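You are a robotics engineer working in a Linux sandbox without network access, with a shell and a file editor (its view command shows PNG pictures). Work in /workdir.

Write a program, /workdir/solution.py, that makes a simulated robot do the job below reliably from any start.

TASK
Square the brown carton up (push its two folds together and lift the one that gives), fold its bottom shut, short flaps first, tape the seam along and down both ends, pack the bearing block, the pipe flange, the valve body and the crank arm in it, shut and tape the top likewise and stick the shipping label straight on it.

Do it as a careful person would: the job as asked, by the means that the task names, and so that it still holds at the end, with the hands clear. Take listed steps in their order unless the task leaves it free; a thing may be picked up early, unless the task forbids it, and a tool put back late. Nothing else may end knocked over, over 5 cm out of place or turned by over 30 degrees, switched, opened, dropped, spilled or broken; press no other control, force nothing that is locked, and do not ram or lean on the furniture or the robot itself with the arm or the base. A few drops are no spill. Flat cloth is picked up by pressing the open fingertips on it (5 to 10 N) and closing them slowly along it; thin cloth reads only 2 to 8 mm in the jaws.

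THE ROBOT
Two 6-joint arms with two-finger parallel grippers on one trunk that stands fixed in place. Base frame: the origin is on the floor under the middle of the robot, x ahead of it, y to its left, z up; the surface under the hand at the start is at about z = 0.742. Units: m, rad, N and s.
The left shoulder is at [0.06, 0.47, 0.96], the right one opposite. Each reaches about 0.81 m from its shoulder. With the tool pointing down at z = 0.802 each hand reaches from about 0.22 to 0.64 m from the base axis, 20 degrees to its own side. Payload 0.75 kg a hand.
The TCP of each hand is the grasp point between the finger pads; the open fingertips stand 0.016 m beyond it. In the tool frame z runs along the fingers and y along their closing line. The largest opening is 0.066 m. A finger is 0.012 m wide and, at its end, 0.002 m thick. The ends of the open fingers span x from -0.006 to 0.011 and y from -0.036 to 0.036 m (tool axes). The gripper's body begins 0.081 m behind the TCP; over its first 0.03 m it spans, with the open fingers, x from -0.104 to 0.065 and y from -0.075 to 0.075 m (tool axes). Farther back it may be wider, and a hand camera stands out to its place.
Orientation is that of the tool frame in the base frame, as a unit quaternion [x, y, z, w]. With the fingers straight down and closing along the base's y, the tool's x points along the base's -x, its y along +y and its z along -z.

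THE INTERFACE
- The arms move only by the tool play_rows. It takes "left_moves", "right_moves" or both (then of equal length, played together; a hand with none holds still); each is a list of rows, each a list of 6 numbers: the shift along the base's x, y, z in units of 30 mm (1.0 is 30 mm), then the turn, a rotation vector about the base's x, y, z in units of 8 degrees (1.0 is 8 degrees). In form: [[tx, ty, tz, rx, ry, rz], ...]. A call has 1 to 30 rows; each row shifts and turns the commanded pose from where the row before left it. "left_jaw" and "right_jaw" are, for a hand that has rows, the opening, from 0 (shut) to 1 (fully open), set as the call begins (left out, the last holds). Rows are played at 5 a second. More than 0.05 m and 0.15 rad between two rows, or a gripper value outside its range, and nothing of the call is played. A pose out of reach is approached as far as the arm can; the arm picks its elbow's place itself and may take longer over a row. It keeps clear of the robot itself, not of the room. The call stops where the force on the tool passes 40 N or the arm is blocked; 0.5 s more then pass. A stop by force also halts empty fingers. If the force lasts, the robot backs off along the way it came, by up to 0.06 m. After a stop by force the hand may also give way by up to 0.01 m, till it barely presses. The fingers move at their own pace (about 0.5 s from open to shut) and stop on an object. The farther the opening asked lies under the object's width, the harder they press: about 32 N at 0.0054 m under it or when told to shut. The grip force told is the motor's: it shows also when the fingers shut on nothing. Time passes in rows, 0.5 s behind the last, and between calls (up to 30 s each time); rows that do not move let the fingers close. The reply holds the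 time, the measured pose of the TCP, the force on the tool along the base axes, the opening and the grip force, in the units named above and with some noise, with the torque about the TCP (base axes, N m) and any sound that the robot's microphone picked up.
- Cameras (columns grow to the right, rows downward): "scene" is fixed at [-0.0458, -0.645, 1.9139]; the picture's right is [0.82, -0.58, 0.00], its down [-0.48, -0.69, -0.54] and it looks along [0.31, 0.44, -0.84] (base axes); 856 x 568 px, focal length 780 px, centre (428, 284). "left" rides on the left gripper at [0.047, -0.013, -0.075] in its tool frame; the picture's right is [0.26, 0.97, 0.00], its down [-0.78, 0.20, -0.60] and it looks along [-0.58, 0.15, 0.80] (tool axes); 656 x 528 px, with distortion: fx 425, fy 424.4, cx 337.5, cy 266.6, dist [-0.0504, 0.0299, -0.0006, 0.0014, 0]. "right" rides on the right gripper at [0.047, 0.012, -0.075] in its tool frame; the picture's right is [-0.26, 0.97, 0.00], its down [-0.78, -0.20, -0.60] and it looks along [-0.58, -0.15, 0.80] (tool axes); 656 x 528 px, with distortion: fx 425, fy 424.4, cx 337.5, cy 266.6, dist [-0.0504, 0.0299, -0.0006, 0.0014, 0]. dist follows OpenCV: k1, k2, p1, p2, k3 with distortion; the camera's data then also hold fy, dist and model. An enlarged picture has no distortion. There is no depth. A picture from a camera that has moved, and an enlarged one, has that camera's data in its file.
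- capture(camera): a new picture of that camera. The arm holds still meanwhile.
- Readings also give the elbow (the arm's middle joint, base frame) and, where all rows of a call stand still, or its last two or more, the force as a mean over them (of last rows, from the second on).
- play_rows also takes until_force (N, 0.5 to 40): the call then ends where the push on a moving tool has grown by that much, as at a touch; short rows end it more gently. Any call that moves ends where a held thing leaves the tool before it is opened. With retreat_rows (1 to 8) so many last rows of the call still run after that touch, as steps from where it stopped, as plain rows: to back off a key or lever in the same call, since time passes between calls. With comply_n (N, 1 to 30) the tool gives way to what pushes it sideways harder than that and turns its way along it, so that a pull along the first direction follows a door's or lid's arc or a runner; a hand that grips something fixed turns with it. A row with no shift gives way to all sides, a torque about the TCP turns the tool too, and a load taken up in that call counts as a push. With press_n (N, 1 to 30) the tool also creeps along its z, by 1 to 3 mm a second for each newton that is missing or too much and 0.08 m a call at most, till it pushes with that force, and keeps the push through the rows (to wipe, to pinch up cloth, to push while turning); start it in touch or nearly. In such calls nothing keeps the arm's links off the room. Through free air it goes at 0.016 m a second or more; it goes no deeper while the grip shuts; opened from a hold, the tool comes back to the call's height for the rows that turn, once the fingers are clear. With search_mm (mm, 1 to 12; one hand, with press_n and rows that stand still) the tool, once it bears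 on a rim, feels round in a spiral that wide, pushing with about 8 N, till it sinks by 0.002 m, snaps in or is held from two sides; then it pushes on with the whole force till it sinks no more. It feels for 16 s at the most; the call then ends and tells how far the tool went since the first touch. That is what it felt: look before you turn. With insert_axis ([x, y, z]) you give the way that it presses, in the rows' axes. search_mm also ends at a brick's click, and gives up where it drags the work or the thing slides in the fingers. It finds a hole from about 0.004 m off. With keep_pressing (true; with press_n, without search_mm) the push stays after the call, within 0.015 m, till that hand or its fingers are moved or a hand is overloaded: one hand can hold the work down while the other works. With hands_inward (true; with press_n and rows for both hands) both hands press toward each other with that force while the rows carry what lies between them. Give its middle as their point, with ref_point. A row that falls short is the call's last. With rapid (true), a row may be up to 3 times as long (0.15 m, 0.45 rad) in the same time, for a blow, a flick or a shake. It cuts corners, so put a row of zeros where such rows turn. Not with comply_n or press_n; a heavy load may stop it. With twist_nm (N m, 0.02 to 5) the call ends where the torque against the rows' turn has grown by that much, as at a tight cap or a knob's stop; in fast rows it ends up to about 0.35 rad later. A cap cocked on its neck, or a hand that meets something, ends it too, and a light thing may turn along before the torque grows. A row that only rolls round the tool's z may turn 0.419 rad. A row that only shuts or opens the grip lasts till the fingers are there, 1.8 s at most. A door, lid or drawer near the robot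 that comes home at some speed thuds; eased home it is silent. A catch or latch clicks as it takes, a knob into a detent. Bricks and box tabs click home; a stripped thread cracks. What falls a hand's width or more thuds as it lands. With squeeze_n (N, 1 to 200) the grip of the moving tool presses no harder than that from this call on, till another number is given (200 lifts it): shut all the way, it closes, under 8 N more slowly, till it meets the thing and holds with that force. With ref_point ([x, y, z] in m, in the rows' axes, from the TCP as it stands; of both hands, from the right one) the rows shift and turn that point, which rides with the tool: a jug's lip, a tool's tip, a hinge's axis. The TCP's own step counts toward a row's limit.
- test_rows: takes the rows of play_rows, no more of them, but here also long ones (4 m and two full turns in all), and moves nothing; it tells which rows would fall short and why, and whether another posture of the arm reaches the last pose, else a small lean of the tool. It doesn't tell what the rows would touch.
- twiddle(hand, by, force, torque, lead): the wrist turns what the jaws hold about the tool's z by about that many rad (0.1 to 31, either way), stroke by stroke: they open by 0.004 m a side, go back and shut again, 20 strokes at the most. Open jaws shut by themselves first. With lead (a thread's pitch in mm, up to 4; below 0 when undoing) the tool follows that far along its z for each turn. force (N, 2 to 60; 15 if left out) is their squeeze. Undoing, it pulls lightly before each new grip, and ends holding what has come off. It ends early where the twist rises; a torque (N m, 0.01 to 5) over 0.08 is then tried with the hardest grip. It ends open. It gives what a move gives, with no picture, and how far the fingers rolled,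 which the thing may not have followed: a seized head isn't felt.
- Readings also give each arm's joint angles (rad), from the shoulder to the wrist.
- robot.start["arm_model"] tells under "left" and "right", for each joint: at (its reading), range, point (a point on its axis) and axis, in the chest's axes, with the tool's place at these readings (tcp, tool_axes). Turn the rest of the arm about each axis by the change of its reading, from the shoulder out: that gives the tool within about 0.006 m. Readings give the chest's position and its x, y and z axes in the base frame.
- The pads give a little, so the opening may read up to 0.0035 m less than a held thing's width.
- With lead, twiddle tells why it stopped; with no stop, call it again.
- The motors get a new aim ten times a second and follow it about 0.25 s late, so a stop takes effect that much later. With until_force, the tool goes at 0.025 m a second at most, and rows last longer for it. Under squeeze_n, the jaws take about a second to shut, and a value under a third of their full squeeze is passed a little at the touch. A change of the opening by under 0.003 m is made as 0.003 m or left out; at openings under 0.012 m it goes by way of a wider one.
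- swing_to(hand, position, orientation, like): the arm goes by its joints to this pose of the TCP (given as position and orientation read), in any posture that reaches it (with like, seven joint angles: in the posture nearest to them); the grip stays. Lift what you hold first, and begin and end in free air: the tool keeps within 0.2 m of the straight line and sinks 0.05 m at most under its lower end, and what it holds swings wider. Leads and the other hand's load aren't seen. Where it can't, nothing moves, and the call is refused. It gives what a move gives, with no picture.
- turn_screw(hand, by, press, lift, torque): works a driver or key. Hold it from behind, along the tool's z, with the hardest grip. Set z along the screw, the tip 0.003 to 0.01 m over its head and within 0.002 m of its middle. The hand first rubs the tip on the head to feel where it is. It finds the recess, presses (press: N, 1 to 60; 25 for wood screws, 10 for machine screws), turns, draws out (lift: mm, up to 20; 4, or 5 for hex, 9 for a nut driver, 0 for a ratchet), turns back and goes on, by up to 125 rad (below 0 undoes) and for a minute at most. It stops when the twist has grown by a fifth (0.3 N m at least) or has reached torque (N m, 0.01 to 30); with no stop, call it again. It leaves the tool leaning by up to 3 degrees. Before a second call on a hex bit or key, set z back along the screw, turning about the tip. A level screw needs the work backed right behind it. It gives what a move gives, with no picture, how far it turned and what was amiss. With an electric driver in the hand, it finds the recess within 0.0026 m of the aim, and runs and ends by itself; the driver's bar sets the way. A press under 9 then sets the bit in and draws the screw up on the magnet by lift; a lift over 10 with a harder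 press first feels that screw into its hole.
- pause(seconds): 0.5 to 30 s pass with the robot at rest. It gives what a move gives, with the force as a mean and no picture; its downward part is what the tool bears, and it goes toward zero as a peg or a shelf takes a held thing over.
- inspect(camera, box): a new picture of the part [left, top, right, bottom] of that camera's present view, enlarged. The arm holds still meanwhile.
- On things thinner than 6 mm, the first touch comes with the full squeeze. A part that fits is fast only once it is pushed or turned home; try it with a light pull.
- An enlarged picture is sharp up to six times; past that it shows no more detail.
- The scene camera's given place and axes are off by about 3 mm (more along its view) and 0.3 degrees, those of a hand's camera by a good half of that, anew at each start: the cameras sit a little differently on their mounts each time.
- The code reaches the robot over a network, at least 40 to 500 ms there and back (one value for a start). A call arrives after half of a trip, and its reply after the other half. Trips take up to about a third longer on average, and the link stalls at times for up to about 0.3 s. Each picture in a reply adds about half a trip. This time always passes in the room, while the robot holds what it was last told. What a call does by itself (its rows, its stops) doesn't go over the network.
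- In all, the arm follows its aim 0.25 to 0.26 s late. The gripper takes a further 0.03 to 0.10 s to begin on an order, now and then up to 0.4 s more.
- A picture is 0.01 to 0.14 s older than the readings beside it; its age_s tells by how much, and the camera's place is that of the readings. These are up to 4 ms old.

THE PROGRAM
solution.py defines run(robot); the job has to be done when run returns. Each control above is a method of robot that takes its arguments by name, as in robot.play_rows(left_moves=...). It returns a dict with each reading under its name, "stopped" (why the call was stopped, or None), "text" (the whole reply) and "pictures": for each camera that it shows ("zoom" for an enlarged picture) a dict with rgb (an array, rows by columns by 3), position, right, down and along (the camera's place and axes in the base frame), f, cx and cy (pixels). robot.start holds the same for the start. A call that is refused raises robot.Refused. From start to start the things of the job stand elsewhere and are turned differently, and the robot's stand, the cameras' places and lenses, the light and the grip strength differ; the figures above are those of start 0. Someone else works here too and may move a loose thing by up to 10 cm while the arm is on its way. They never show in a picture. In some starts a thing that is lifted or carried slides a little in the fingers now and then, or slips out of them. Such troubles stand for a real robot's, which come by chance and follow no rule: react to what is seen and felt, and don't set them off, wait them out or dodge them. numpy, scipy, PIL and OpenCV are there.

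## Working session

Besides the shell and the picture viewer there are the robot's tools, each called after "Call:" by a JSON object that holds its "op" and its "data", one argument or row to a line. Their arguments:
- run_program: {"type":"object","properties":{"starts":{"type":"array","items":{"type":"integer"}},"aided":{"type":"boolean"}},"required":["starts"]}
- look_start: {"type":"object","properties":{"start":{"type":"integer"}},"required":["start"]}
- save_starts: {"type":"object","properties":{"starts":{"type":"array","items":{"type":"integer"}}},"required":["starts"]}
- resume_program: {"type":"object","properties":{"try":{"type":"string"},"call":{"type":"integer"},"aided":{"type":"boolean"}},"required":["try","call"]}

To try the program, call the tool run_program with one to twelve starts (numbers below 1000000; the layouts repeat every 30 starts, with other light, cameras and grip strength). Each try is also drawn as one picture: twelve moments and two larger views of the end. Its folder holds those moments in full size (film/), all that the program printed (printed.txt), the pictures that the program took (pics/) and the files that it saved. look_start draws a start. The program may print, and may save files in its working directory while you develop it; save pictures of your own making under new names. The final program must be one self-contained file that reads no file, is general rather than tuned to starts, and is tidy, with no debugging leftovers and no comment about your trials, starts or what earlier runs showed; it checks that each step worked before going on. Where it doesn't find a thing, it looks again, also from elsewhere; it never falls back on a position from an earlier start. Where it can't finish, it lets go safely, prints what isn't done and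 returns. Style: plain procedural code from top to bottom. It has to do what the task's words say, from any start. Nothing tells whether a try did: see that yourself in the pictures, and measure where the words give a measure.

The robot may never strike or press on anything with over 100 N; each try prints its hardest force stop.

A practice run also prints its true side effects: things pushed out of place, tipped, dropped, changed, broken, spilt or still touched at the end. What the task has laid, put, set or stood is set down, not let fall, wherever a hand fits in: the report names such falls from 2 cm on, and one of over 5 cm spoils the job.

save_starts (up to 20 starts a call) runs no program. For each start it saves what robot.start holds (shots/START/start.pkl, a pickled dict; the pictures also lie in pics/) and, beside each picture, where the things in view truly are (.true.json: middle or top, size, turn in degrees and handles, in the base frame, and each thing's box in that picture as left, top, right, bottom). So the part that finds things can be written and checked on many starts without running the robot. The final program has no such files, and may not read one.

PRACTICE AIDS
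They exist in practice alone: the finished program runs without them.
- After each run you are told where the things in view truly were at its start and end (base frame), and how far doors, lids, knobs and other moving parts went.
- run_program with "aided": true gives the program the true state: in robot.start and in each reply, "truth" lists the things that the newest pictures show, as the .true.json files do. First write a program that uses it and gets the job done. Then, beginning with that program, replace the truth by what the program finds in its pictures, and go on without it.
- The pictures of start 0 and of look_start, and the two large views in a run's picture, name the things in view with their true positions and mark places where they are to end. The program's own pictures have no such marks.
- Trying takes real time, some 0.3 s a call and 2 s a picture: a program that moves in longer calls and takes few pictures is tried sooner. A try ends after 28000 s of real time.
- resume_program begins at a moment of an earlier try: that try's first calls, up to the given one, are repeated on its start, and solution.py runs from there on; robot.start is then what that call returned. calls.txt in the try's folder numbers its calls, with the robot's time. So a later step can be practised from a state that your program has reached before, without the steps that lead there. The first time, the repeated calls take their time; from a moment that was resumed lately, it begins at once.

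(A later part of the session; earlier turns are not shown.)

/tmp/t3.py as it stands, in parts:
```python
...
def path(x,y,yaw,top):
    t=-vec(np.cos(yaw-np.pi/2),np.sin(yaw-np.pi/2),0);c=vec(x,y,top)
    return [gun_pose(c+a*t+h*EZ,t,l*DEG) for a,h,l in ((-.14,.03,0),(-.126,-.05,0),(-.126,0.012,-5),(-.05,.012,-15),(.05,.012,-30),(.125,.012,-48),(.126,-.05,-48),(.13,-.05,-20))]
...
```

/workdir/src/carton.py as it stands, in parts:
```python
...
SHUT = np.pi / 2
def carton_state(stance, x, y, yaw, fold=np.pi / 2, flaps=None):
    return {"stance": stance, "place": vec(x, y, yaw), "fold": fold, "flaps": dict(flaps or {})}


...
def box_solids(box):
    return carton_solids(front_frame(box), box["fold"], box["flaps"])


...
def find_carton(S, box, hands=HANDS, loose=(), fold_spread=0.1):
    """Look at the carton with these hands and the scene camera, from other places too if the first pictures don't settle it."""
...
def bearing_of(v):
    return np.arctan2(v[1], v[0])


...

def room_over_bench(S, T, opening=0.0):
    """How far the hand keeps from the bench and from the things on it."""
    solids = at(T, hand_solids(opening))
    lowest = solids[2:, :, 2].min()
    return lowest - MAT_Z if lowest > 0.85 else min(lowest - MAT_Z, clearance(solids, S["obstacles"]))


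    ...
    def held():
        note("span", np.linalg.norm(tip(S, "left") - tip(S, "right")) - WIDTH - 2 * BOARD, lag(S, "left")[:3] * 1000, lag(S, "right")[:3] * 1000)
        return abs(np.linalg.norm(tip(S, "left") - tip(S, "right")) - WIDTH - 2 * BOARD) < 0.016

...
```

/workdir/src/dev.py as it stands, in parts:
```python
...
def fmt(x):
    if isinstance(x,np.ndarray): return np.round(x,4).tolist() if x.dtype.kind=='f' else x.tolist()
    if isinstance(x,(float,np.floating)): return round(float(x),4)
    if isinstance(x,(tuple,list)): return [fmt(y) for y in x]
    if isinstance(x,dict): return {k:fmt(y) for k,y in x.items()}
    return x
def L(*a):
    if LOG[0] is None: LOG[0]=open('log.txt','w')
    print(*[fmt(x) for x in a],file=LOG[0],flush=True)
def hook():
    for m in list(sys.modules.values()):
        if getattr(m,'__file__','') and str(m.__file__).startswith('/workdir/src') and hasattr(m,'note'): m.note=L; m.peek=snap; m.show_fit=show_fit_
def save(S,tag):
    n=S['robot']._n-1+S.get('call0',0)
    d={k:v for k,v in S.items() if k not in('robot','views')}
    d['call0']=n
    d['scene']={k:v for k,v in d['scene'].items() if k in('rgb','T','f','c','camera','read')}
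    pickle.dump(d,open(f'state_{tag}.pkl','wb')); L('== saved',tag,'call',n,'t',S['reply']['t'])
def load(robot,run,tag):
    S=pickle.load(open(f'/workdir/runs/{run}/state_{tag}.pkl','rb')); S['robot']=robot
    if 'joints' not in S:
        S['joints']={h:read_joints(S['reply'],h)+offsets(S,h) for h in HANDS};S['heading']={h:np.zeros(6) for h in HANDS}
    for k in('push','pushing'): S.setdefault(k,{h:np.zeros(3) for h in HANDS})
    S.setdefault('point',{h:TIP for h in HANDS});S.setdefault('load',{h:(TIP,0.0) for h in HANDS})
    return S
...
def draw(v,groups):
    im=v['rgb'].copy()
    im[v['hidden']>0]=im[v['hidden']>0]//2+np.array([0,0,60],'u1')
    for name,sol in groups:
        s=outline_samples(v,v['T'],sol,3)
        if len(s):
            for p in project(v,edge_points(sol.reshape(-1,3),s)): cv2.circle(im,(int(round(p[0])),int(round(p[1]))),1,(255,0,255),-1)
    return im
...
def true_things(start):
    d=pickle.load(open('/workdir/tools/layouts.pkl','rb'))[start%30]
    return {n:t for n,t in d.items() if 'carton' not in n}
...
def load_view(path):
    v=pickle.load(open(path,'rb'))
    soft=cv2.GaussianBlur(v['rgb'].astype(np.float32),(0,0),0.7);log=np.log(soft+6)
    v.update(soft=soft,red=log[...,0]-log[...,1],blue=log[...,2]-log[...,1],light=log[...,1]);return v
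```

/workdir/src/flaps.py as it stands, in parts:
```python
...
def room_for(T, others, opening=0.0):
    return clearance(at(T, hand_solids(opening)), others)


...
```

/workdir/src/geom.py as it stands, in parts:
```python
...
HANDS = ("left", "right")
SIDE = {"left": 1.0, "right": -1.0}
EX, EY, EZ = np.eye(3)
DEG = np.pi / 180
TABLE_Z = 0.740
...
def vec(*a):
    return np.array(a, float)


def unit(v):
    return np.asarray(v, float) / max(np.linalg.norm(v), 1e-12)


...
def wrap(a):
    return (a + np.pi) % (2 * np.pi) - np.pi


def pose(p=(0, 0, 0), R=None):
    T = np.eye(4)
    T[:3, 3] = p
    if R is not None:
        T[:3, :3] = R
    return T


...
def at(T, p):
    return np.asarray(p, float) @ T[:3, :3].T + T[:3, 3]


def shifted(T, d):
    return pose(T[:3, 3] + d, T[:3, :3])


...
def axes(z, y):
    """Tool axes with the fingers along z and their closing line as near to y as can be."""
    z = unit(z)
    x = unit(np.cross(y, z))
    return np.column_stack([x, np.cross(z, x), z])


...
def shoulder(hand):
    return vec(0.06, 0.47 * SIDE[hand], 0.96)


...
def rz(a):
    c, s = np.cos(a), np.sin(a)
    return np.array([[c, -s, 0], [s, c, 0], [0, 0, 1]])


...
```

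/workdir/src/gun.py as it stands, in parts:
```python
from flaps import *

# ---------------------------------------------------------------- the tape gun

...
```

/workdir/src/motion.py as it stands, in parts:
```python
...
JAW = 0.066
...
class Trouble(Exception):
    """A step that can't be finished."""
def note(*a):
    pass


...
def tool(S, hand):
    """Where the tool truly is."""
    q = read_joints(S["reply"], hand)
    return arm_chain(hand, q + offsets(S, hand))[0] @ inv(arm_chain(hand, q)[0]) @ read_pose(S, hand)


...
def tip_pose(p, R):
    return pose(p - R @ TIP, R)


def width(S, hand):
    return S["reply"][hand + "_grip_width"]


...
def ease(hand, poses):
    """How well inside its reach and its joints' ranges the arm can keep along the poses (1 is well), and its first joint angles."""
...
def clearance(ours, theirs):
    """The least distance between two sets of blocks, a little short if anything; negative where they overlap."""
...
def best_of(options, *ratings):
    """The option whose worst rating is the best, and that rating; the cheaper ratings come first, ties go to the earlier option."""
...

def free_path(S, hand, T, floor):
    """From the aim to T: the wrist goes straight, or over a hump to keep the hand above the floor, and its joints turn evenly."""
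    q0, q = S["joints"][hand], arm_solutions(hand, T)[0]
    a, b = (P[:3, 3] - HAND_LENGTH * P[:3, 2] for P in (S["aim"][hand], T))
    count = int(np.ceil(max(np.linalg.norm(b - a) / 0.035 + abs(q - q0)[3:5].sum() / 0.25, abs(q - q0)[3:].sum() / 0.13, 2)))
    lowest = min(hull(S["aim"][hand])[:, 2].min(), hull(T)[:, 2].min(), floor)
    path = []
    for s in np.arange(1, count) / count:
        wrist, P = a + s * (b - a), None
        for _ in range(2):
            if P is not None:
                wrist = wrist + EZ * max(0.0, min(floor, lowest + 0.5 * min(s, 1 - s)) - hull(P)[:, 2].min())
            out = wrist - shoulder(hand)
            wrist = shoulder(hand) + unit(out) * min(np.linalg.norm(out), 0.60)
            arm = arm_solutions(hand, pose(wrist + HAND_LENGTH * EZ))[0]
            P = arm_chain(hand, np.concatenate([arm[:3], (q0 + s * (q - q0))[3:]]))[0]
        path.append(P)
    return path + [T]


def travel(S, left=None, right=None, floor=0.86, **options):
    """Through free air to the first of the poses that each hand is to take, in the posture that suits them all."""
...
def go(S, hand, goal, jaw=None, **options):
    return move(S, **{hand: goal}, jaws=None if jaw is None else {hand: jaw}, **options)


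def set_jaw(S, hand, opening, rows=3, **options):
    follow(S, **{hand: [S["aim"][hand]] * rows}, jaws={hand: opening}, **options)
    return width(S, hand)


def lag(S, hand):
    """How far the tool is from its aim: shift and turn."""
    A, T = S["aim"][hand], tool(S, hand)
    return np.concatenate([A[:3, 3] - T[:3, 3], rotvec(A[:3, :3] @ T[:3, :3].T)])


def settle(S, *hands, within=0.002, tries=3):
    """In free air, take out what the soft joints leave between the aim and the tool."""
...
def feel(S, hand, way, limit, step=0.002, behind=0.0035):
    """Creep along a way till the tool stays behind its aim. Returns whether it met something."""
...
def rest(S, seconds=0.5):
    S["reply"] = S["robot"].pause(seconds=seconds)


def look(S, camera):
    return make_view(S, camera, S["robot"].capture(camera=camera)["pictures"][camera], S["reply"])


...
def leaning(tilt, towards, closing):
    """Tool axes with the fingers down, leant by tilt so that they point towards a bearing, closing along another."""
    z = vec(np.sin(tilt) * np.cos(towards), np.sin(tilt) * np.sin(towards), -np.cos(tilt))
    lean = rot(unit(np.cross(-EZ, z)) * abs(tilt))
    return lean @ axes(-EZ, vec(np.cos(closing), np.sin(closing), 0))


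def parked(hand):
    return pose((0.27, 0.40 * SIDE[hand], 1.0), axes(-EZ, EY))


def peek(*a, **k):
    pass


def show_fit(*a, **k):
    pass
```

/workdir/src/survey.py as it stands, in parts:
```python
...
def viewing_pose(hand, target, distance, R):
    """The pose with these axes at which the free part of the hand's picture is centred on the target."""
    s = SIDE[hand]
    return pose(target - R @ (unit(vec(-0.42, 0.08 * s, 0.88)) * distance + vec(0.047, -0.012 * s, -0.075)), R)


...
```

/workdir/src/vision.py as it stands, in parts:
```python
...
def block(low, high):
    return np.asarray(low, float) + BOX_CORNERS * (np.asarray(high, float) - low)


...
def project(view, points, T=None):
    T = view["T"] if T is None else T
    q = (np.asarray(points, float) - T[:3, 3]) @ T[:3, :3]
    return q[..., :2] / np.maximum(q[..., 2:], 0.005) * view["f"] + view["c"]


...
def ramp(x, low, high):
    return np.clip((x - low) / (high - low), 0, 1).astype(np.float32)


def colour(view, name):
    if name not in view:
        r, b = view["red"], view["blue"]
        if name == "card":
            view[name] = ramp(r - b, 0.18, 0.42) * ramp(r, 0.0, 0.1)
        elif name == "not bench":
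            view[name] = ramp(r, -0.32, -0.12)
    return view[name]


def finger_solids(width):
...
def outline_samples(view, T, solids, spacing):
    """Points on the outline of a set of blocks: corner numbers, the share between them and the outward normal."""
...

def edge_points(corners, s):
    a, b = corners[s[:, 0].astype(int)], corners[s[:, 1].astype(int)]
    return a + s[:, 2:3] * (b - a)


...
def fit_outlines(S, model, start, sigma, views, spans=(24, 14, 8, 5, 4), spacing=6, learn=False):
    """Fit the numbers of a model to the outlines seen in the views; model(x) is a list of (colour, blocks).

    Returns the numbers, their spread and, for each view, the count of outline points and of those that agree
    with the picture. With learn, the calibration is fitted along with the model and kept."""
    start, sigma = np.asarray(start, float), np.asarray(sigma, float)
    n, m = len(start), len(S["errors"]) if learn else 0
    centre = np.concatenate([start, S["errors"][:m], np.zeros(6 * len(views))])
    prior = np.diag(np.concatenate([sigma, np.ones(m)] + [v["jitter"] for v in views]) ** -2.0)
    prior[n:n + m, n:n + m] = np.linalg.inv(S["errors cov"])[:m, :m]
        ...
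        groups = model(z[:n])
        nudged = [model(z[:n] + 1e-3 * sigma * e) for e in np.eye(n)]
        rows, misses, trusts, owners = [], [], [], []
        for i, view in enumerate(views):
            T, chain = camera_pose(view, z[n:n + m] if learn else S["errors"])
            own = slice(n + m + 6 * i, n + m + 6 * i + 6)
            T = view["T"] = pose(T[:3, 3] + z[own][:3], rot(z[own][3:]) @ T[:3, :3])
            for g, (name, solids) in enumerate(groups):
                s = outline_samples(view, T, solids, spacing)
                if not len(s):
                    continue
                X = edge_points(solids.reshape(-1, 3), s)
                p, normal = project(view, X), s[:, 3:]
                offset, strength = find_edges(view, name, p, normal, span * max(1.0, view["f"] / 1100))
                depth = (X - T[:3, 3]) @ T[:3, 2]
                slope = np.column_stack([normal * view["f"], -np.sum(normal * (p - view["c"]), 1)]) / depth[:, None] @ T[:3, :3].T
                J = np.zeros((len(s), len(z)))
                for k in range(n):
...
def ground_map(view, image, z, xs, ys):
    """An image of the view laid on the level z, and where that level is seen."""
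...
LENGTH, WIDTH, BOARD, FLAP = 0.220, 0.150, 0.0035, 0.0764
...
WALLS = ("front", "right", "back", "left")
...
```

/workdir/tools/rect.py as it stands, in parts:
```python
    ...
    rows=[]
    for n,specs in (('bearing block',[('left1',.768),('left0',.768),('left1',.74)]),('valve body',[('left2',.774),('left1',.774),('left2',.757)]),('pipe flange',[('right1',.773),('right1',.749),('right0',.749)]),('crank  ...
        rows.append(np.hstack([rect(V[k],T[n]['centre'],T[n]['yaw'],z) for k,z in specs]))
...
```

View /tmp/m.png

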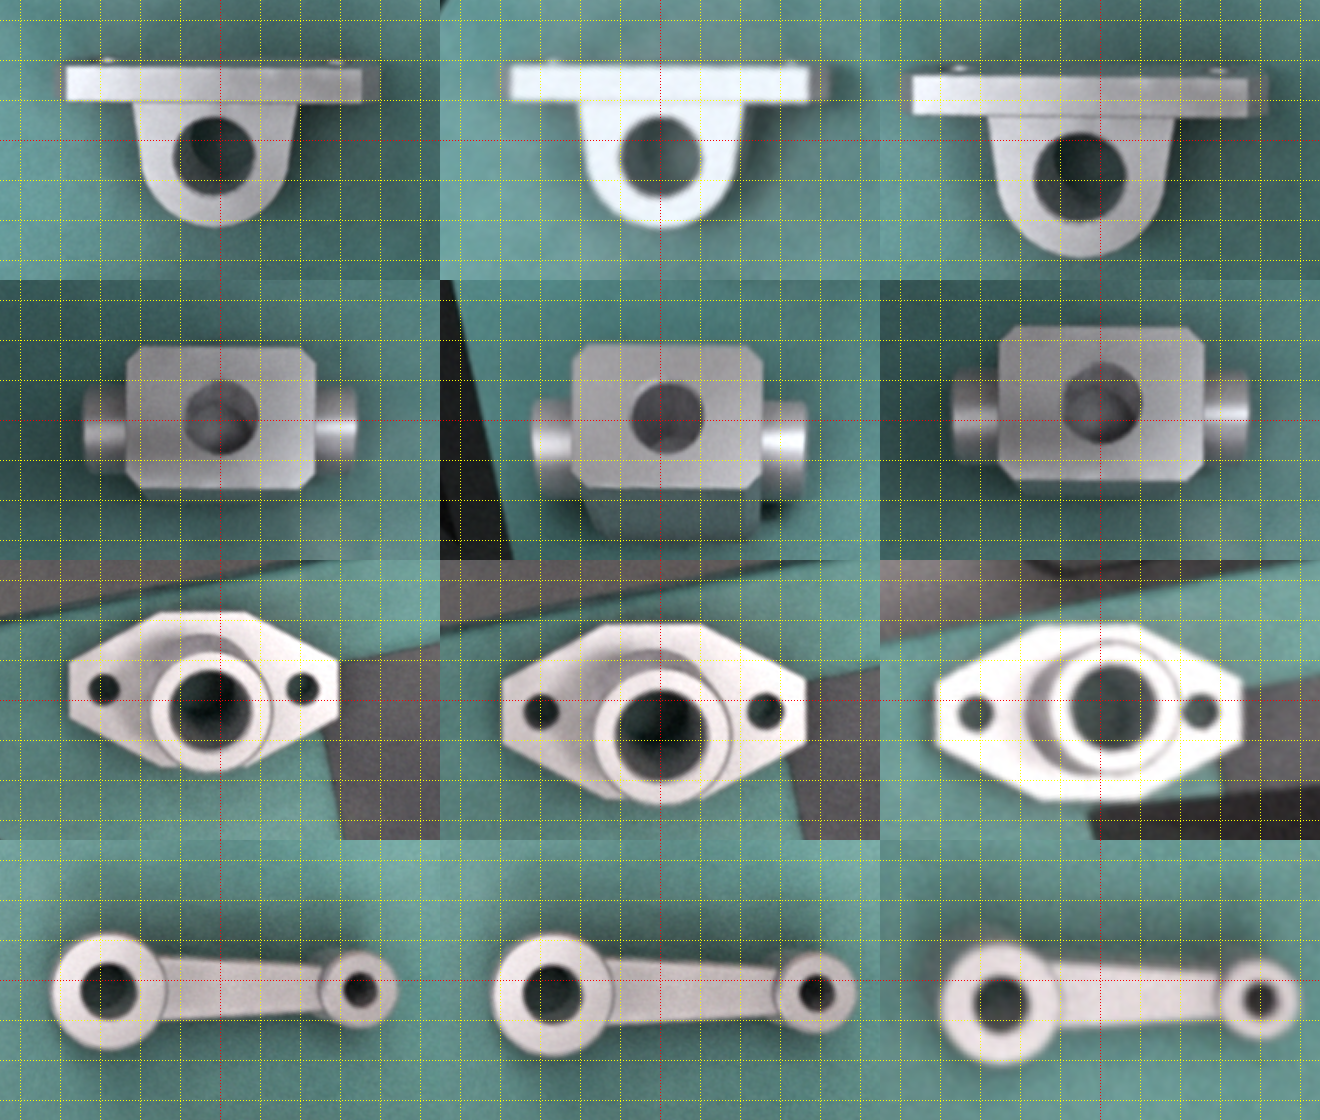

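```bash
cd /workdir; python3 - <<'E'
import re
s=open('src/vision.py').read()
s=s.replace('''            view[name] = ramp(r, -0.32, -0.12)
''','''            view[name] = ramp(r, -0.32, -0.12)
        elif name == "pale":
            view[name] = np.log(view["soft"].min(2) + 6)
''')
s=s.replace('''def edge_points(corners, s):''','''def line_samples(view, T, lines, spacing):
    """The same for lines that run anticlockwise round a face that is turned to the camera."""
    h, w = view["hidden"].shape
    d = np.diff(project(view, lines, T), axis=1)[:, 0]
    length = np.hypot(*d.T) + 1e-9
    counts = np.clip(np.round(length / spacing), 1, 100).astype(int)
    k = np.repeat(np.arange(len(lines)), counts)
    share = np.concatenate([(np.arange(count) + 0.5) / count for count in counts])
    s = np.column_stack([2 * k, 2 * k + 1, share, -d[k, 1] / length[k], d[k, 0] / length[k]])
    p = project(view, edge_points(lines.reshape(-1, 3), s), T)
    keep = (p[:, 0] > 4) & (p[:, 0] < w - 5) & (p[:, 1] > 4) & (p[:, 1] < h - 5)
    q = np.round(p[keep]).astype(int)
    return s[keep][view["hidden"][q[:, 1], q[:, 0]] == 0]


def edge_points(corners, s):''')
s=s.replace('''                s = outline_samples(view, T, solids, spacing)
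                if not len(s):''','''                s = (line_samples if solids.shape[1] == 2 else outline_samples)(view, T, solids, spacing)
                if not len(s):''')
s=s.replace("model(x) is a list of (colour, blocks).","model(x) is a list of (colour, blocks or lines).")
open('src/vision.py','w').write(s)
s=open('src/dev.py').read()
s=s.replace("s=outline_samples(v,v['T'],sol,3)","s=(line_samples if sol.shape[1]==2 else outline_samples)(v,v['T'],sol,3)")
open('src/dev.py','w').write(s)
E
cat > src/things.py <<'E'
from carton import *

# ---------------------------------------------------------------- the other things on the bench


def chain(points, z, shut=True):
    """Lines through points given in mm, at a height."""
    p = np.column_stack([points, np.full(len(points), z)]) / 1000
    return np.stack([p, np.roll(p, -1, 0)], 1)[:len(p) - (not shut)]


def arc(x, y, radius, first=0, last=360):
    angles = np.linspace(first, last, max(3, int(abs(last - first) * min(radius, 15) / 200)) + 1) * DEG
    return np.column_stack([x + radius * np.cos(angles), y + radius * np.sin(angles)])


def ring(x, y, radius, z):
    return chain(arc(x, y, radius), z, False)


def hole(x, y, radius, z):
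    return chain(arc(x, y, radius, 360, 0), z, False)


def mirrored(quarter):
    half = np.vstack([quarter, quarter[::-1] * vec(-1, 1)])
    return np.vstack([half, -half])


def shape(hand, lines, blocks, colour="pale"):
    return {"hand": hand, "colour": colour, "lines": np.vstack(lines), "solids": np.array([block(b[::2], b[1::2]) for b in blocks]) / 1000}


# Each thing's frame lies on the bench under its middle. Its lines are those of its upper faces; its blocks enclose it.
SHAPES = {
    "bearing block": shape("left", [chain([(20.5, 11.5), (37, 11.5), (37, 20.5), (-37, 20.5), (-37, 11.5), (-20.5, 11.5), *arc(0, -2, 18.5, 185, 355)], 27),
                                    hole(0, -2, 10, 27)], [(-42, 42, 11, 21, 0, 28), (-20, 20, -21, 11, 0, 27)]),
    "valve body": shape("left", [chain(mirrored(vec((24, 14), (20, 18))), 34), hole(0, 0, 9, 34)], [(-24, 24, -18, 18, 0, 34), (-36, 36, -12, 12, 5, 29)]),
    "pipe flange": shape("right", [chain(mirrored(vec((38, 8), (12, 22))), 8), hole(28, 0, 4.5, 8), hole(-28, 0, 4.5, 8), hole(0, 0, 10, 32)],
                         [(-38, 38, -12, 12, 0, 8), (-22, 22, -21, 21, 0, 8), (-13, 13, -13, 13, 8, 32)]),
    "crank arm": shape("right", [chain(arc(-30.5, 0, 14.5, 40, 320), 24, False), hole(-30.5, 0, 7, 24), hole(35, 0, 4, 16),
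                                 chain([(-17, -8.5), (26, -5.5), *arc(35, 0, 10, -135, 135), (26, 5.5), (-17, 8.5)], 16, False)],
                       [(-44, -17, -14, 14, 0, 24), (-17, 45, -10, 10, 0, 17)]),
    "tape gun": shape("right", [ring(35.5, 9.2, 37, 54), chain([(-30, -7), (-153, -7), (-153, -29), (-30, -29)], 43, False)],
                      [(-154, -20, -29, -7, 0, 46), (-20, 90, -45, 63, 0, 58), (90, 154, -62, 0, 0, 54)], "red"),
    "label": shape("left", [chain(mirrored(vec((57, 38),)[None][0][None] if False else vec((57, 38))), 75)], [(-33, 86, -60, 60, 0, 75), (-57, -33, -38, 38, 72, 76)]),
}
PARTS = ("bearing block", "valve body", "pipe flange", "crank arm")


def thing_frame(x, y, yaw, z=TABLE_Z):
    return pose((x, y, z), rz(yaw))


def search_thing(view, name, z, xs, ys):
    """The place and turn at which a thing's lines best match the edges in a view, and how well."""
    lines, cell = SHAPES[name]["lines"], xs[1] - xs[0]
    counts = np.maximum(np.round(np.linalg.norm(lines[:, 1] - lines[:, 0], axis=1) / cell), 1).astype(int)
    points = np.vstack([a + (np.arange(n)[:, None] + 0.5) / n * (b - a) for (a, b), n in zip(lines, counts)])
    inward = np.repeat([unit(np.cross(EZ, b - a)) for a, b in lines], counts, 0)
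    image, slopes = cv2.GaussianBlur(colour(view, SHAPES[name]["colour"]), (0, 0), 1.2), {}
    for level in np.unique(points[:, 2].round(4)):
        laid, seen = ground_map(view, image, z + level, xs, ys)
        slope = np.array(np.gradient(laid)) * cv2.erode(seen.astype(np.uint8), np.ones((3, 3), np.uint8))
        slopes[level] = (slope / np.hypot(np.hypot(*slope), 0.08)).astype(np.float32)
    half, best = int(np.abs(points[:, :2]).max() * 1.45 / cell) + 1, (-1.0, None)
    for yaw in np.arange(-np.pi, np.pi, 2.2 / half * 1.45):
        cells, ways, total = np.round(points @ rz(yaw).T / cell).astype(int) + half, inward @ rz(yaw).T, 0.0
        for level, slope in slopes.items():
            own = points[:, 2].round(4) == level
            for k in (0, 1):
                kernel = np.zeros((2 * half + 1,) * 2, np.float32)
                np.add.at(kernel, (cells[own, 0], cells[own, 1]), ways[own, k] / len(points))
                total = total + cv2.filter2D(slope[k], -1, kernel, borderType=cv2.BORDER_CONSTANT)
        i, j = np.unravel_index(np.argmax(total), total.shape)
        if total[i, j] > best[0]:
            best = (total[i, j], vec(xs[i], ys[j], yaw))
    return best[1], best[0]


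def fit_thing(S, views, name, place, z=TABLE_Z):
    """A thing's frame fitted from a first guess, and the share of its lines that agrees."""
    def model(x):
        return [(SHAPES[name]["colour"], at(thing_frame(*x, z), SHAPES[name]["lines"]))]

    x, _, counts = fit_outlines(S, model, place, (0.01, 0.01, 0.2), views, (9, 6, 4, 3), 4)
    show_fit(views, model(x))
    return thing_frame(*x, z), counts[:, 1].sum() / max(counts[:, 0].sum(), 25)
E
sed -i 's/vec((57, 38),)\[None\]\[0\]\[None\] if False else vec((57, 38))/vec((57, 38))/' src/things.py
cat > /tmp/t.py <<'E'
import sys,time
sys.path[:0]=['/workdir/src','/workdir/tools']
from things import *
from dev import *
S=pickle.load(open('/workdir/runs/065_start8/cal.pkl','rb'))
T=true_things(8);ims=[]
for h in HANDS:
  for k in range(4):
    v=load_view(f'/workdir/runs/065_start8/view_{h}{k}.pkl');g=[]
    for n,sh in SHAPES.items():
        if sh['hand']!=h: continue
        t=time.time()
        x,sc=search_thing(v,n,TABLE_Z,np.arange(.15,.75,.002),SIDE[h]*.38+np.arange(-.26,.26,.002))
        F,sh_=fit_thing(S,[v],n,x)
        tr=T.get(n,T['shipping label'] if n=='label' else {'centre':[.522,-.388],'yaw':-11})
        print(h,k,n,'score %.2f share %.2f'%(sc,sh_),((F[:2,3]-tr['centre'][:2])*1000).round(1),round(wrap(bearing_of(F[:,0])-tr['yaw']*DEG)/DEG,1),'%.1fs'%(time.time()-t))
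        if sc>.4: g.append((sh['colour'],at(F,sh['lines'])))
    ims.append(draw(v,g))
cv2.imwrite('/tmp/m.png',cv2.resize(np.vstack([np.hstack(ims[:4]),np.hstack(ims[4:])]),None,fx=.7,fy=.7,interpolation=cv2.INTER_AREA)[...,::-1])
E
python3 /tmp/t.py
```

```text
left 0 bearing block score 0.95 share 1.00 [1.9 0.6] -0.4 0.3s
left 0 valve body score 0.87 share 0.86 [ 0.4 -0.4] -0.5 0.3s
left 0 label score 0.95 share 0.99 [-1.1  1.2] -89.9 0.4s
left 1 bearing block score 0.96 share 1.00 [ 2.7 -0.8] -0.5 0.3s
left 1 valve body score 0.83 share 0.88 [ 1.  -1.9] -0.5 0.3s
left 1 label score 0.36 share 1.00 [ 0.5 -0.9] 90.1 0.4s
left 2 bearing block score 0.68 share 0.92 [2.3 0.7] -0.2 0.3s
left 2 valve body score 0.85 share 0.89 [ 1.1 -0.4] -0.4 0.3s
left 2 label score 0.71 share 1.00 [0.7 0.6] -90.0 0.4s
left 3 bearing block score 0.41 share 0.35 [225.5 -13. ] -126.8 0.3s
left 3 valve body score 0.56 share 0.83 [0.4 1.3] -0.2 0.3s
left 3 label score 0.95 share 0.98 [0.9 2.3] -89.8 0.4s
right 0 pipe flange score 0.78 share 0.99 [ 2.2 -3.6] 0.8 0.7s
right 0 crank arm score 0.93 share 1.00 [ 2.4 -3.4] -0.3 0.7s
right 0 tape gun score 0.95 share 1.00 [ 0.4 -3.9] 0.5 3.6s
right 1 pipe flange score 0.97 share 0.93 [ 2.6 -2.4] -179.8 0.6s
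right 1 crank arm score 0.40 share 0.27 [-129.2  233.7] 114.8 0.6s
right 1 tape gun score 0.31 share 0.01 [-189.2  104.1] -168.8 3.4s
right 2 pipe flange score 0.27 share 0.19 [ 113.7 -225.2] -118.0 0.7s
right 2 crank arm score 0.95 share 0.98 [ 2.5 -3. ] 0.0 0.6s
right 2 tape gun score 0.18 share 0.21 [-78.9 -48. ] 177.1 3.5s
right 3 pipe flange score 0.38 share 0.25 [ 116.9 -220.1] -89.5 0.7s
right 3 crank arm score 0.93 share 0.91 [ 3.4 -3. ] 0.1 0.6s
right 3 tape gun score 0.77 share 1.00 [ 2.3 -3. ] 0.2 3.4s
```

View /tmp/m.png

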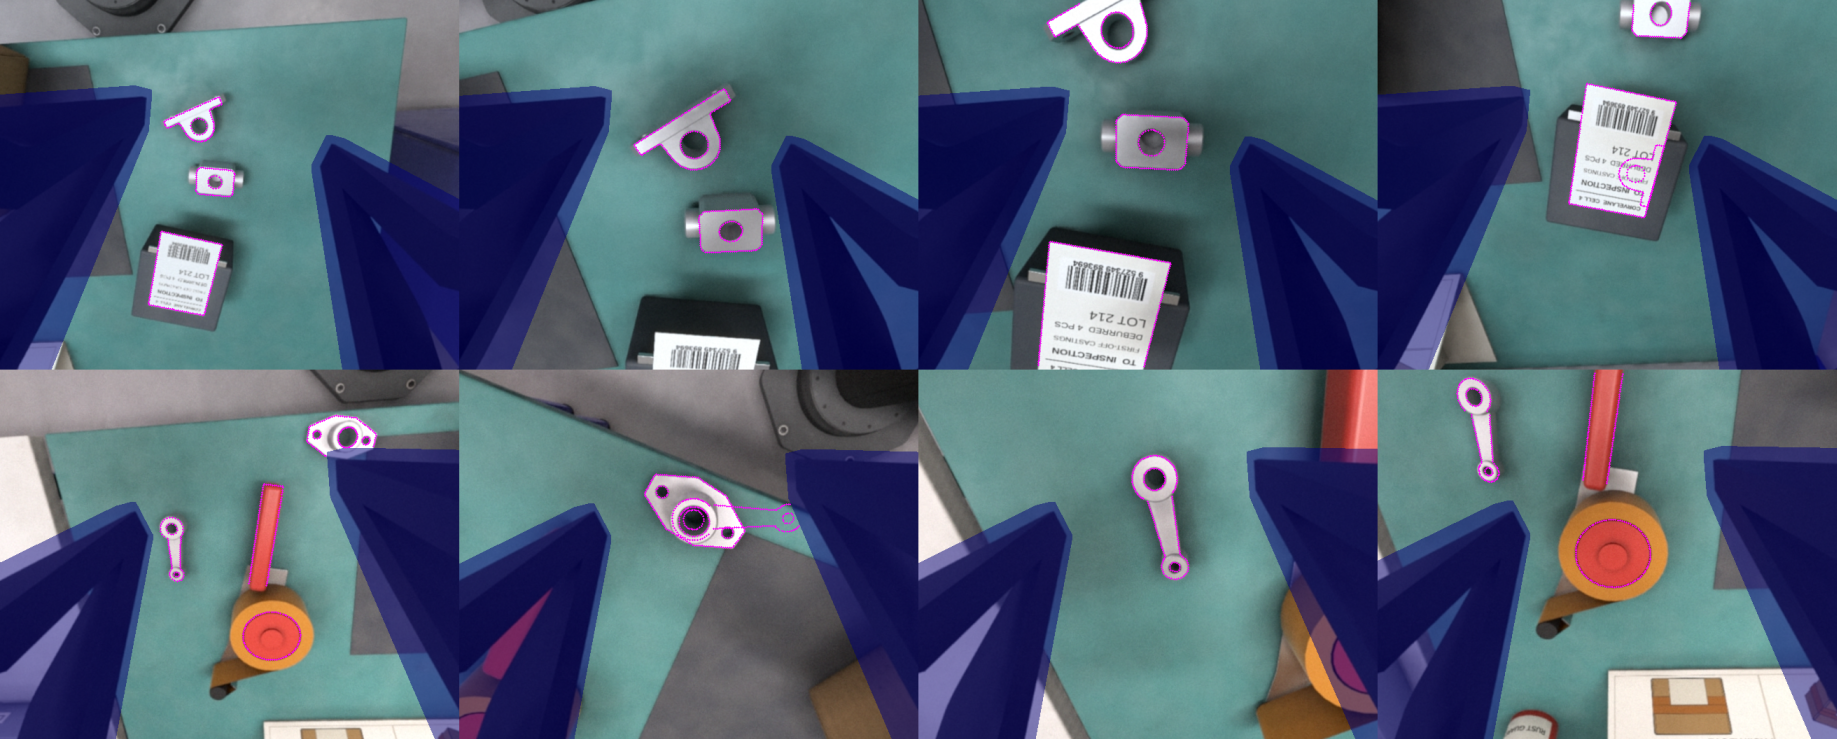

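```bash
cd /workdir; python3 - <<'E'
s=open('src/motion.py').read()
s=s.replace('''def free_path(S, hand, T, floor):''','''def climb(starts, spread, *ratings, rounds=260):
    """Improve the worst rating of the best few starts by random steps; returns the best numbers and their rating."""
    random, spread = np.random.default_rng(0), np.asarray(spread, float)

    def rate(x, beaten=-np.inf):
        scores = []
        for rating in ratings:
            scores += np.minimum(np.atleast_1d(rating(x)), 1.5).tolist()
            if min(scores) <= beaten:
                break
        return -0.1 * np.logaddexp.reduce(-10 * np.array(scores))

    best = (-np.inf, None)
    for score, x in sorted(((rate(x), x) for x in starts), key=lambda found: -found[0])[:4]:
        for k in range(rounds):
            if score > 1.0:
                return x, score
            other = x + spread * random.normal(size=len(x)) * (random.random(len(x)) < 0.5) * (1 - 0.8 * k / rounds)
            score, x = max((score, x), (rate(other, score), other), key=lambda found: found[0])
        best = max(best, (score, x), key=lambda found: found[0])
        if score > 0.7:
            break
    return best[1], best[0]


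def free_path(S, hand, T, floor):''')
open('src/motion.py','w').write(s)
s=open('src/carton.py').read()
s=s.replace('''def room_over_bench(S, T, opening=0.0):''','''def obstacles(S, *but):
    """Blocks round the things that lie on the bench."""
    return np.concatenate([solids for name, solids in S["solids"].items() if name not in but])


def room_over_bench(S, T, opening=0.0):''').replace('clearance(solids, S["obstacles"])','clearance(solids, obstacles(S))')
open('src/carton.py','w').write(s)
s=open('src/flaps.py').read()
s=s.replace("from carton import *","from things import *")
open('src/flaps.py','w').write(s)
E
cat >> src/things.py <<'E'


def overhead(hand, target, distance, swing=0.0):
    """A pose from which the hand's camera looks down on the target, as steeply as the arm's reach allows."""
    bearing = bearing_of(target - shoulder(hand))
    poses = (viewing_pose(hand, target, distance, leaning(tilt * DEG, bearing, bearing + swing + np.pi / 2)) for tilt in range(-15, 40, 5))
    return best_of(poses, lambda T: ease(hand, [T])[0] / 0.4)[0]


def spot(S, view, name, middle, span, z=TABLE_Z):
    """The frame of a thing that this view shows within a span of the middle, or None."""
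    xs, ys = (np.arange(c - span, c + span, 0.002) for c in middle[:2])
    place, score = search_thing(view, name, z, xs, ys)
    frame, share = fit_thing(S, [view], name, place, z) if score > 0.5 else (None, 0.0)
    note("spot", name, place, score, share)
    return frame if score + share > 1.35 else None


def remember(S, name, frame):
    S["things"][name], S["solids"][name] = frame, at(frame, SHAPES[name]["solids"])


def scan(S, names):
    """Look over the bench from one place after another till all these things are seen; returns those that weren't."""
    names = list(names)
    for x, y, swing in ((0.42, 0.37, 0), (0.30, 0.28, 25), (0.32, 0.50, 0), (0.52, 0.28, -25), (0.52, 0.52, 0), (0.42, 0.40, 70), (0.36, 0.16, 0)):
        targets = {hand: vec(x, y * SIDE[hand], TABLE_Z) for hand in HANDS if any(SHAPES[name]["hand"] == hand for name in names)}
        if not targets:
            break
        travel(S, **{hand: overhead(hand, target, 0.42, SIDE[hand] * swing * DEG) for hand, target in targets.items()}, floor=1.0,
               jaws={hand: JAW for hand in targets})
        rest(S)
        views = {hand: look(S, hand) for hand in targets}
        for name in list(names):
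            frame = spot(S, views[SHAPES[name]["hand"]], name, targets[SHAPES[name]["hand"]], 0.26)
            if frame is not None:
                if name == "label" and (frame[:3, 3] - shoulder("left") * vec(1, 0, 1)) @ frame[:3, 0] < 0:
                    frame = frame @ pose(R=rz(np.pi))
                remember(S, name, frame)
                names.remove(name)
    return names
E
cat > src/parts.py <<'E'
from flaps import *

# ---------------------------------------------------------------- packing

FLOOR_Z = MAT_Z + 2 * BOARD
# For each part: where the fingertips take it, its width there, whether it is round there, and its quarter of the floor.
HOLDS = {"bearing block": (vec(0, 0, 0.011), 0.041, False, vec(-1, -1)), "pipe flange": (vec(0, 0, 0.014), 0.029, True, vec(1, 1)),
         "valve body": (vec(0, 0, 0.015), 0.036, False, vec(-1, 1)), "crank arm": (vec(-0.0305, 0, 0.008), 0.029, True, vec(1, -1))}


def floor_frame(box):
    """Frame on the carton's floor: x along it, away from the robot, and z up."""
    return pose((*box["place"][:2], FLOOR_Z), rz(box["place"][2] - np.pi / 2))


def packing_poses(name, box, x):
    """The tool in the part's frame and the part in the carton, for a twist and pitch of the grip and a place, turn and tilt."""
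    twist, pitch, u, v, turn, *tilt = x
    grip = tip_pose(HOLDS[name][0], rz(twist) @ ry(pitch) @ axes(-EZ, EY))
    placed = pose((u, v, 0), rot((*tilt, 0)) @ rz(turn))
    return grip, floor_frame(box) @ shifted(placed, -EZ * at(placed, SHAPES[name]["solids"])[..., 2].min())


def plan_packing(S, name, box):
    hand, (_, size, round_, quarter), solids = SHAPES[name]["hand"], HOLDS[name], SHAPES[name]["solids"]
    lying_at, carton = S["things"][name], box_solids(box)
    inside = np.concatenate([carton[np.ptp(carton[..., 2], axis=1) > 0.02]] + [S["solids"][other] for other in S["packed"]])
    beside = np.concatenate([obstacles(S, name), carton])

    def in_quarter(x):
        corners = at(inv(floor_frame(box)) @ packing_poses(name, box, x)[1], solids).reshape(-1, 3)[:, :2] * quarter
        return np.concatenate([(corners.min(0) + 0.003) / 0.006, (vec(LENGTH, WIDTH) / 2 - corners.max(0)) / 0.008,
                               [(26 * DEG - abs(x[1])) / 0.1, (16 * DEG - np.hypot(*x[5:])) / 0.07]])

    def within_reach(x):
        grip, placed = packing_poses(name, box, x)
        return [ease(hand, [lying_at @ grip])[0] / 0.5, ease(hand, [placed @ grip, shifted(placed @ grip, 0.17 * EZ)])[0] / 0.4]

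    def room(x):
        grip, placed = packing_poses(name, box, x)
        return [room_for(placed @ grip, inside, size + 0.008) / 0.007, clearance(at(placed, solids), inside) / 0.007,
                room_for(lying_at @ grip, beside, size + 0.02) / 0.006]

    starts = [vec(twist, 0, *(quarter * (0.046, 0.031)), turn, 0.15 * quarter[1], 0) for turn in (0, np.pi)
              for twist in np.arange(0, 360, 30 if round_ else 180) * DEG]
    x, score = climb(starts, (0.15 * round_, 0.08, 0.004, 0.003, 0.08, 0.05, 0.05), in_quarter, within_reach, room)
    note("pack plan", name, score, x[:2] / DEG, x[2:4], x[4:] / DEG, in_quarter(x), within_reach(x), room(x))
    return packing_poses(name, box, x) + (score,)
E
sed -i 's/^from flaps import \*/from parts import */' src/gun.py
cat >> src/dev.py <<'E'
def fake_things(S,start):
    from things import SHAPES,remember,thing_frame
    T=true_things(start);S['things']={};S['solids']={};S.setdefault('packed',[])
    for n in SHAPES:
        t=T.get(n) or T.get({'label':'shipping label','tape gun':'red tape gun'}.get(n))
        if t is None: t={'centre':{'tape gun':(.55,-.37),'valve body':(.3,.5),'label':(.58,.3)}[n],'yaw':-90 if n=='label' else 0}
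        remember(S,n,thing_frame(*t['centre'][:2],(t['yaw']+90*(n=='label'))*DEG))
E
cat > /tmp/t.py <<'E'
import sys,time
sys.path[:0]=['/workdir/src','/workdir/tools']
from gun import *
from dev import *
import parts
parts.note=lambda *a:print(*[fmt(np.round(x,2) if isinstance(x,(list,np.ndarray,float)) and np.abs(x).max()>.2 else x) for x in a])
for start,place in ((8,(.384,-.0225,66)),(3,(.42,-.02,60))):
    S={};fake_things(S,start)
    box=carton_state('upright',place[0],place[1],place[2]*DEG,flaps={(w,1):SHUT for w in WALLS}|{('front',-1):-43*DEG,('back',-1):-43*DEG})
    for n in HOLDS:
        t=time.time();g,p,sc=plan_packing(S,n,box);print('  %.1fs'%(time.time()-t))
        remember(S,n,p);S['packed'].append(n)
E
python3 /tmp/t.py
```

```text
pack plan bearing block 0.74 [0.0, 0.43] [-0.0449, -0.0316] [0.83, -12.08, 1.89] [0.87, 1.29, 2.84, 2.83, 4.46, 0.94] [1.98, 0.86] [0.87, 3.24, 1.42]
  0.2s
pack plan pipe flange 1.03 [175.43, 0.58] [0.0481, 0.0261] [1.46, 9.55, -6.23] [2.01, 1.12, 2.97, 3.48, 4.44, 1.15] [1.98, 1.22] [1.27, 3.35, 8.72]
  0.1s
pack plan valve body 0.45 [180.0, 1.05] [-0.0446, 0.0333] [179.49, 8.59, -0.79] [1.92, 2.19, 3.62, 2.96, 4.36, 1.84] [1.98, 0.66] [0.46, 2.23, 0.88]
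  1.6s
pack plan crank arm 0.7 [163.03, 8.73] [0.0503, -0.0251] [13.48, -7.64, 6.44] [1.25, 1.03, 1.5, 3.31, 3.01, 1.5] [1.01, 0.76] [0.8, 1.14, 7.23]
  1.6s
pack plan bearing block 0.43 [0.0, -1.12] [-0.0425, -0.0278] [-0.05, -12.83, 0.17] [0.57, 0.68, 3.19, 3.33, 4.34, 0.79] [1.16, 0.58] [0.52, 3.64, 2.26]
  1.2s
pack plan pipe flange 0.71 [169.73, 12.97] [0.0522, 0.0308] [12.48, 12.16, -2.06] [2.54, 1.26, 2.26, 2.44, 2.27, 0.91] [1.99, 0.78] [0.81, 2.59, 3.25]
  0.3s
pack plan valve body 0.1521 [0.0, -1.4] [-0.0435, 0.035] [0.0, 8.41, -0.09] [1.74, 2.53, 3.81, 2.78, 4.29, 1.89] [1.98, 0.22] [0.23, 2.01, 15.21]
  1.6s
pack plan crank arm 0.0327 [182.96, 9.1] [0.0451, -0.0325] [-2.44, -5.15, 9.86] [0.72, 2.87, 2.16, 3.68, 2.95, 1.22] [1.43, 0.06] [0.17, 0.48, 17.92]
  1.5s
```

```bash
cd /workdir; cat >> src/things.py <<'E'


def other_hand(hand):
    return HANDS[1 - HANDS.index(hand)]


def find_thing(S, name, distance):
    """Look at a thing from close by; where it isn't at its place, search the bench for it."""
    hand = SHAPES[name]["hand"]
    for _ in range(3):
        if name in S["things"]:
            middle = S["things"][name][:3, 3] + 0.02 * EZ
            travel(S, **{hand: overhead(hand, middle, distance)}, floor=0.97, jaws={hand: JAW})
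            rest(S)
            frame = spot(S, look(S, hand), name, middle, 0.14)
            if frame is not None:
                remember(S, name, frame)
                if np.linalg.norm(frame[:2, 3] - middle[:2]) < 0.04:
                    return frame
                continue
        if scan(S, [name]):
            break
    raise Trouble("the %s can't be found" % name)
E
python3 - <<'E'
s=open('/workdir/src/things.py').read()
s=s.replace('''                if name == "label" and (frame[:3, 3] - shoulder("left") * vec(1, 0, 1)) @ frame[:3, 0] < 0:
                    frame = frame @ pose(R=rz(np.pi))
''','')
s=s.replace('''    note("spot", name, place, score, share)
    return frame if score + share > 1.35 else None
''','''    note("spot", name, place, score, share)
    if score + share < 1.35:
        return None
    return frame @ pose(R=rz(np.pi)) if name == "label" and frame[0, 0] < 0 else frame
''')
open('/workdir/src/things.py','w').write(s)
E
cat >> src/parts.py <<'E'


def holds(S, hand, size):
    return -0.007 < width(S, hand) - size < 0.004


def take_part(S, name, grip):
    """Close the jaws on a part and lift it. Returns whether it is held."""
    hand, size, T = SHAPES[name]["hand"], HOLDS[name][1], S["things"][name] @ grip
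    travel(S, **{hand: shifted(T, 0.06 * EZ)}, floor=0.84, jaws={hand: size + 0.02})
    go(S, hand, shifted(T, 0.035 * EZ), step=0.015)
    settle(S, hand)
    go(S, hand, T, step=0.012)
    settle(S, hand, tries=2)
    note("at part", lag(S, hand) * 1000, set_jaw(S, hand, 0.0, 5))
    go(S, hand, shifted(T, 0.05 * EZ), step=0.012)
    note("lifted", lag(S, hand) * 1000, width(S, hand))
    return holds(S, hand, size)


def put_part(S, name, T):
    """Lower the held part into the carton till it stands, and let go."""
    hand, size = SHAPES[name]["hand"], HOLDS[name][1]
    if travel(S, **{hand: shifted(T, 0.19 * EZ)}, floor=0.95):
        return
    for height, step in ((0.12, 0.025), (0.045, 0.02), (0.010, 0.012)):
        if go(S, hand, shifted(T, height * EZ), step=step):
            break
        note("lower", height, lag(S, hand) * 1000)
        settle(S, hand, tries=2)
    else:
        feel(S, hand, -EZ, 0.02, step=0.003, behind=0.003)
    note("set down", (tool(S, hand)[:3, 3] - T[:3, 3]) * 1000, lag(S, hand) * 1000, width(S, hand))
    peek(S, "down")
    set_jaw(S, hand, size + 0.008)
    go(S, hand, shifted(T, 0.03 * EZ), step=0.01)
    go(S, hand, shifted(T, 0.19 * EZ))


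def seen_in_carton(S, name):
    hand, middle = SHAPES[name]["hand"], floor_frame(S["box"])[:3, 3]
    target = at(floor_frame(S["box"]), (*HOLDS[name][3] * (0.046, 0.031), 0.02))
    travel(S, **{hand: overhead(hand, target, 0.33)}, floor=0.96, jaws={hand: JAW})
    rest(S)
    return spot(S, look(S, hand), name, middle, 0.12, FLOOR_Z)


def pack(S, name):
    hand = SHAPES[name]["hand"]
    for _ in range(4):
        travel(S, **{other_hand(hand): parked(other_hand(hand))}, floor=0.98)
        find_thing(S, name, 0.24)
        grip, placed, _ = plan_packing(S, name, S["box"])
        if not take_part(S, name, grip):
            set_jaw(S, hand, JAW)
            continue
        put_part(S, name, placed @ grip)
        frame = seen_in_carton(S, name)
        if frame is not None:
            note("packed", name, (frame[:3, 3] - placed[:3, 3]) * 1000)
            remember(S, name, frame)
            S["packed"].append(name)
            return
    raise Trouble("the %s isn't packed" % name)
E
cat > solution.py <<'E'
import sys
sys.path[:0]=['/workdir/src','/workdir/tools']
from gun import *
from dev import *
hook()
def run(robot):
    S=load(robot,'064_start8','splayed');S['things']={};S['solids']={};S['packed']=[]
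    L(scan(S,SHAPES))
    for n in HOLDS:
        pack(S,n)
        save(S,n.split()[0])
    travel(S,*[parked(h) for h in HANDS],floor=.98)
    box=find_carton(S,S['box'],loose=[('front',-1),('back',-1)])
    save(S,'packed')
E
```

```text
(no output)
```

Call:
{"op": "resume_program", "data": {
  "try": "064_start8",
  "call": 383,
  "aided": true
}}

```text
start 8: the program ran to its end; ended at 766 s after 142 calls; force stops 0; side effects: none; picture: runs/066_start8/film.png
truly, at the start (base frame, m): brown carton middle [0.447, 0.015, 0.744], turned -75.0 degrees; bearing block middle [0.4, 0.297, 0.754], turned 110.0 degrees; brown carton inside top [0.404, 0.003, 0.82], turned -75.0 degrees; pipe flange middle [0.323, -0.298, 0.757], turned 79.0 degrees; valve body middle [0.474, 0.313, 0.757], turned -98.0 degrees; crank arm middle [0.445, -0.506, 0.752], turned -4.0 degrees; shipping label middle [0.586, 0.265, 0.815], turned -107.0 degrees; brown carton back bottom flap middle [0.4, -0.153, 0.753], turned to 0.0 degrees (shut 90.0, open 0.0); brown carton front bottom flap middle [0.361, -0.008, 0.744], turned to 0.0 degrees (shut 90.0, open 0.0); brown carton left wall middle [0.438, 0.049, 0.75], turned to 2.0 degrees (shut 90.0, open 0.0); brown carton left bottom flap middle [0.356, 0.027, 0.75], turned to 0.0 degrees (shut 90.0, open 0.0); brown carton back wall middle [0.485, -0.13, 0.753], turned to 178.0 degrees (shut 90.0, open 0.0); brown carton left top flap middle [0.52, 0.07, 0.75], turned to 0.0 degrees (shut 90.0, open 0.0); label feeder middle [0.611, 0.258, 0.777], turned -107.0 degrees; brown carton front top flap middle [0.533, 0.037, 0.744], turned to 0.0 degrees (shut 90.0, open 0.0); brown carton back top flap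 middle [0.571, -0.107, 0.753], turned to 0.0 degrees (shut 90.0, open 0.0)
truly, at the end (base frame, m): brown carton middle [0.42, 0.052, 0.794], turned -24.0 degrees; bearing block middle [0.324, -0.024, 0.763], turned -37.0 degrees; brown carton inside top [0.389, -0.018, 0.75], turned -24.0 degrees; pipe flange middle [0.425, -0.017, 0.765], turned 159.0 degrees; valve body middle [0.353, 0.024, 0.766], turned -26.0 degrees; crank arm middle [0.413, -0.061, 0.761], turned -16.0 degrees; shipping label middle [0.586, 0.265, 0.815], turned -107.0 degrees; brown carton left top flap middle [0.283, 0.028, 0.879], turned to -1.5 degrees (shut 90.0, open 0.0); brown carton back top flap middle [0.342, -0.111, 0.872], turned to -45.3 degrees (shut 90.0, open 0.0); brown carton front top flap middle [0.43, 0.075, 0.874], turned to -41.7 degrees (shut 90.0, open 0.0); brown carton left wall middle [0.284, 0.028, 0.794], turned to 92.4 degrees (shut 90.0, open 0.0); brown carton back wall middle [0.353, -0.086, 0.794], turned to 87.6 degrees (shut 90.0, open 0.0); brown carton right top flap middle [0.489, -0.062, 0.879], turned to 0.2 degrees (shut 90.0, open 0.0); brown carton left bottom flap middle [0.318, 0.011, 0.747], turned to 89.7 degrees (shut 90.0, open 0.0); brown carton back bottom flap middle [0.368, -0.051, 0.744], turned to 90.0 degrees (shut 90.0, open 0.0); brown carton front bottom flap middle [0.405, 0.017, 0.744], turned to 90.0 degrees (shut 90.0, open 0.0)
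truly, parts that move: brown carton back bottom flap turns from 90 (shut) to 0 (open) degrees: 0 at the start, 0 to 90 on the way, 90 at the end; brown carton front bottom flap turns from 90 (shut) to 0 (open) degrees: 0 at the start, 0 to 90.1 on the way, 90 at the end; brown carton left wall turns from 90 (shut) to 0 (open) degrees: 2 at the start, 2 to 92.4 on the way, 92.4 at the end; brown carton left bottom flap turns from 90 (shut) to 0 (open) degrees: 0 at the start, 0 to 89.8 on the way, 89.7 at the end; brown carton back wall turns from 90 (shut) to 0 (open) degrees: 178 at the start, 87.6 to 178 on the way, 87.6 at the end; brown carton left top flap turns from 90 (shut) to 0 (open) degrees: 0 at the start, -4.5 to 0.1 on the way, -1.5 at the end; brown carton front top flap turns from 90 (shut) to 0 (open) degrees: 0 at the start, -42.1 to 0 on the way, -41.7 at the end; brown carton back top flap turns from 90 (shut) to 0 (open) degrees: 0 at the start, -49.9 to 0 on the way, -45.3 at the end
```

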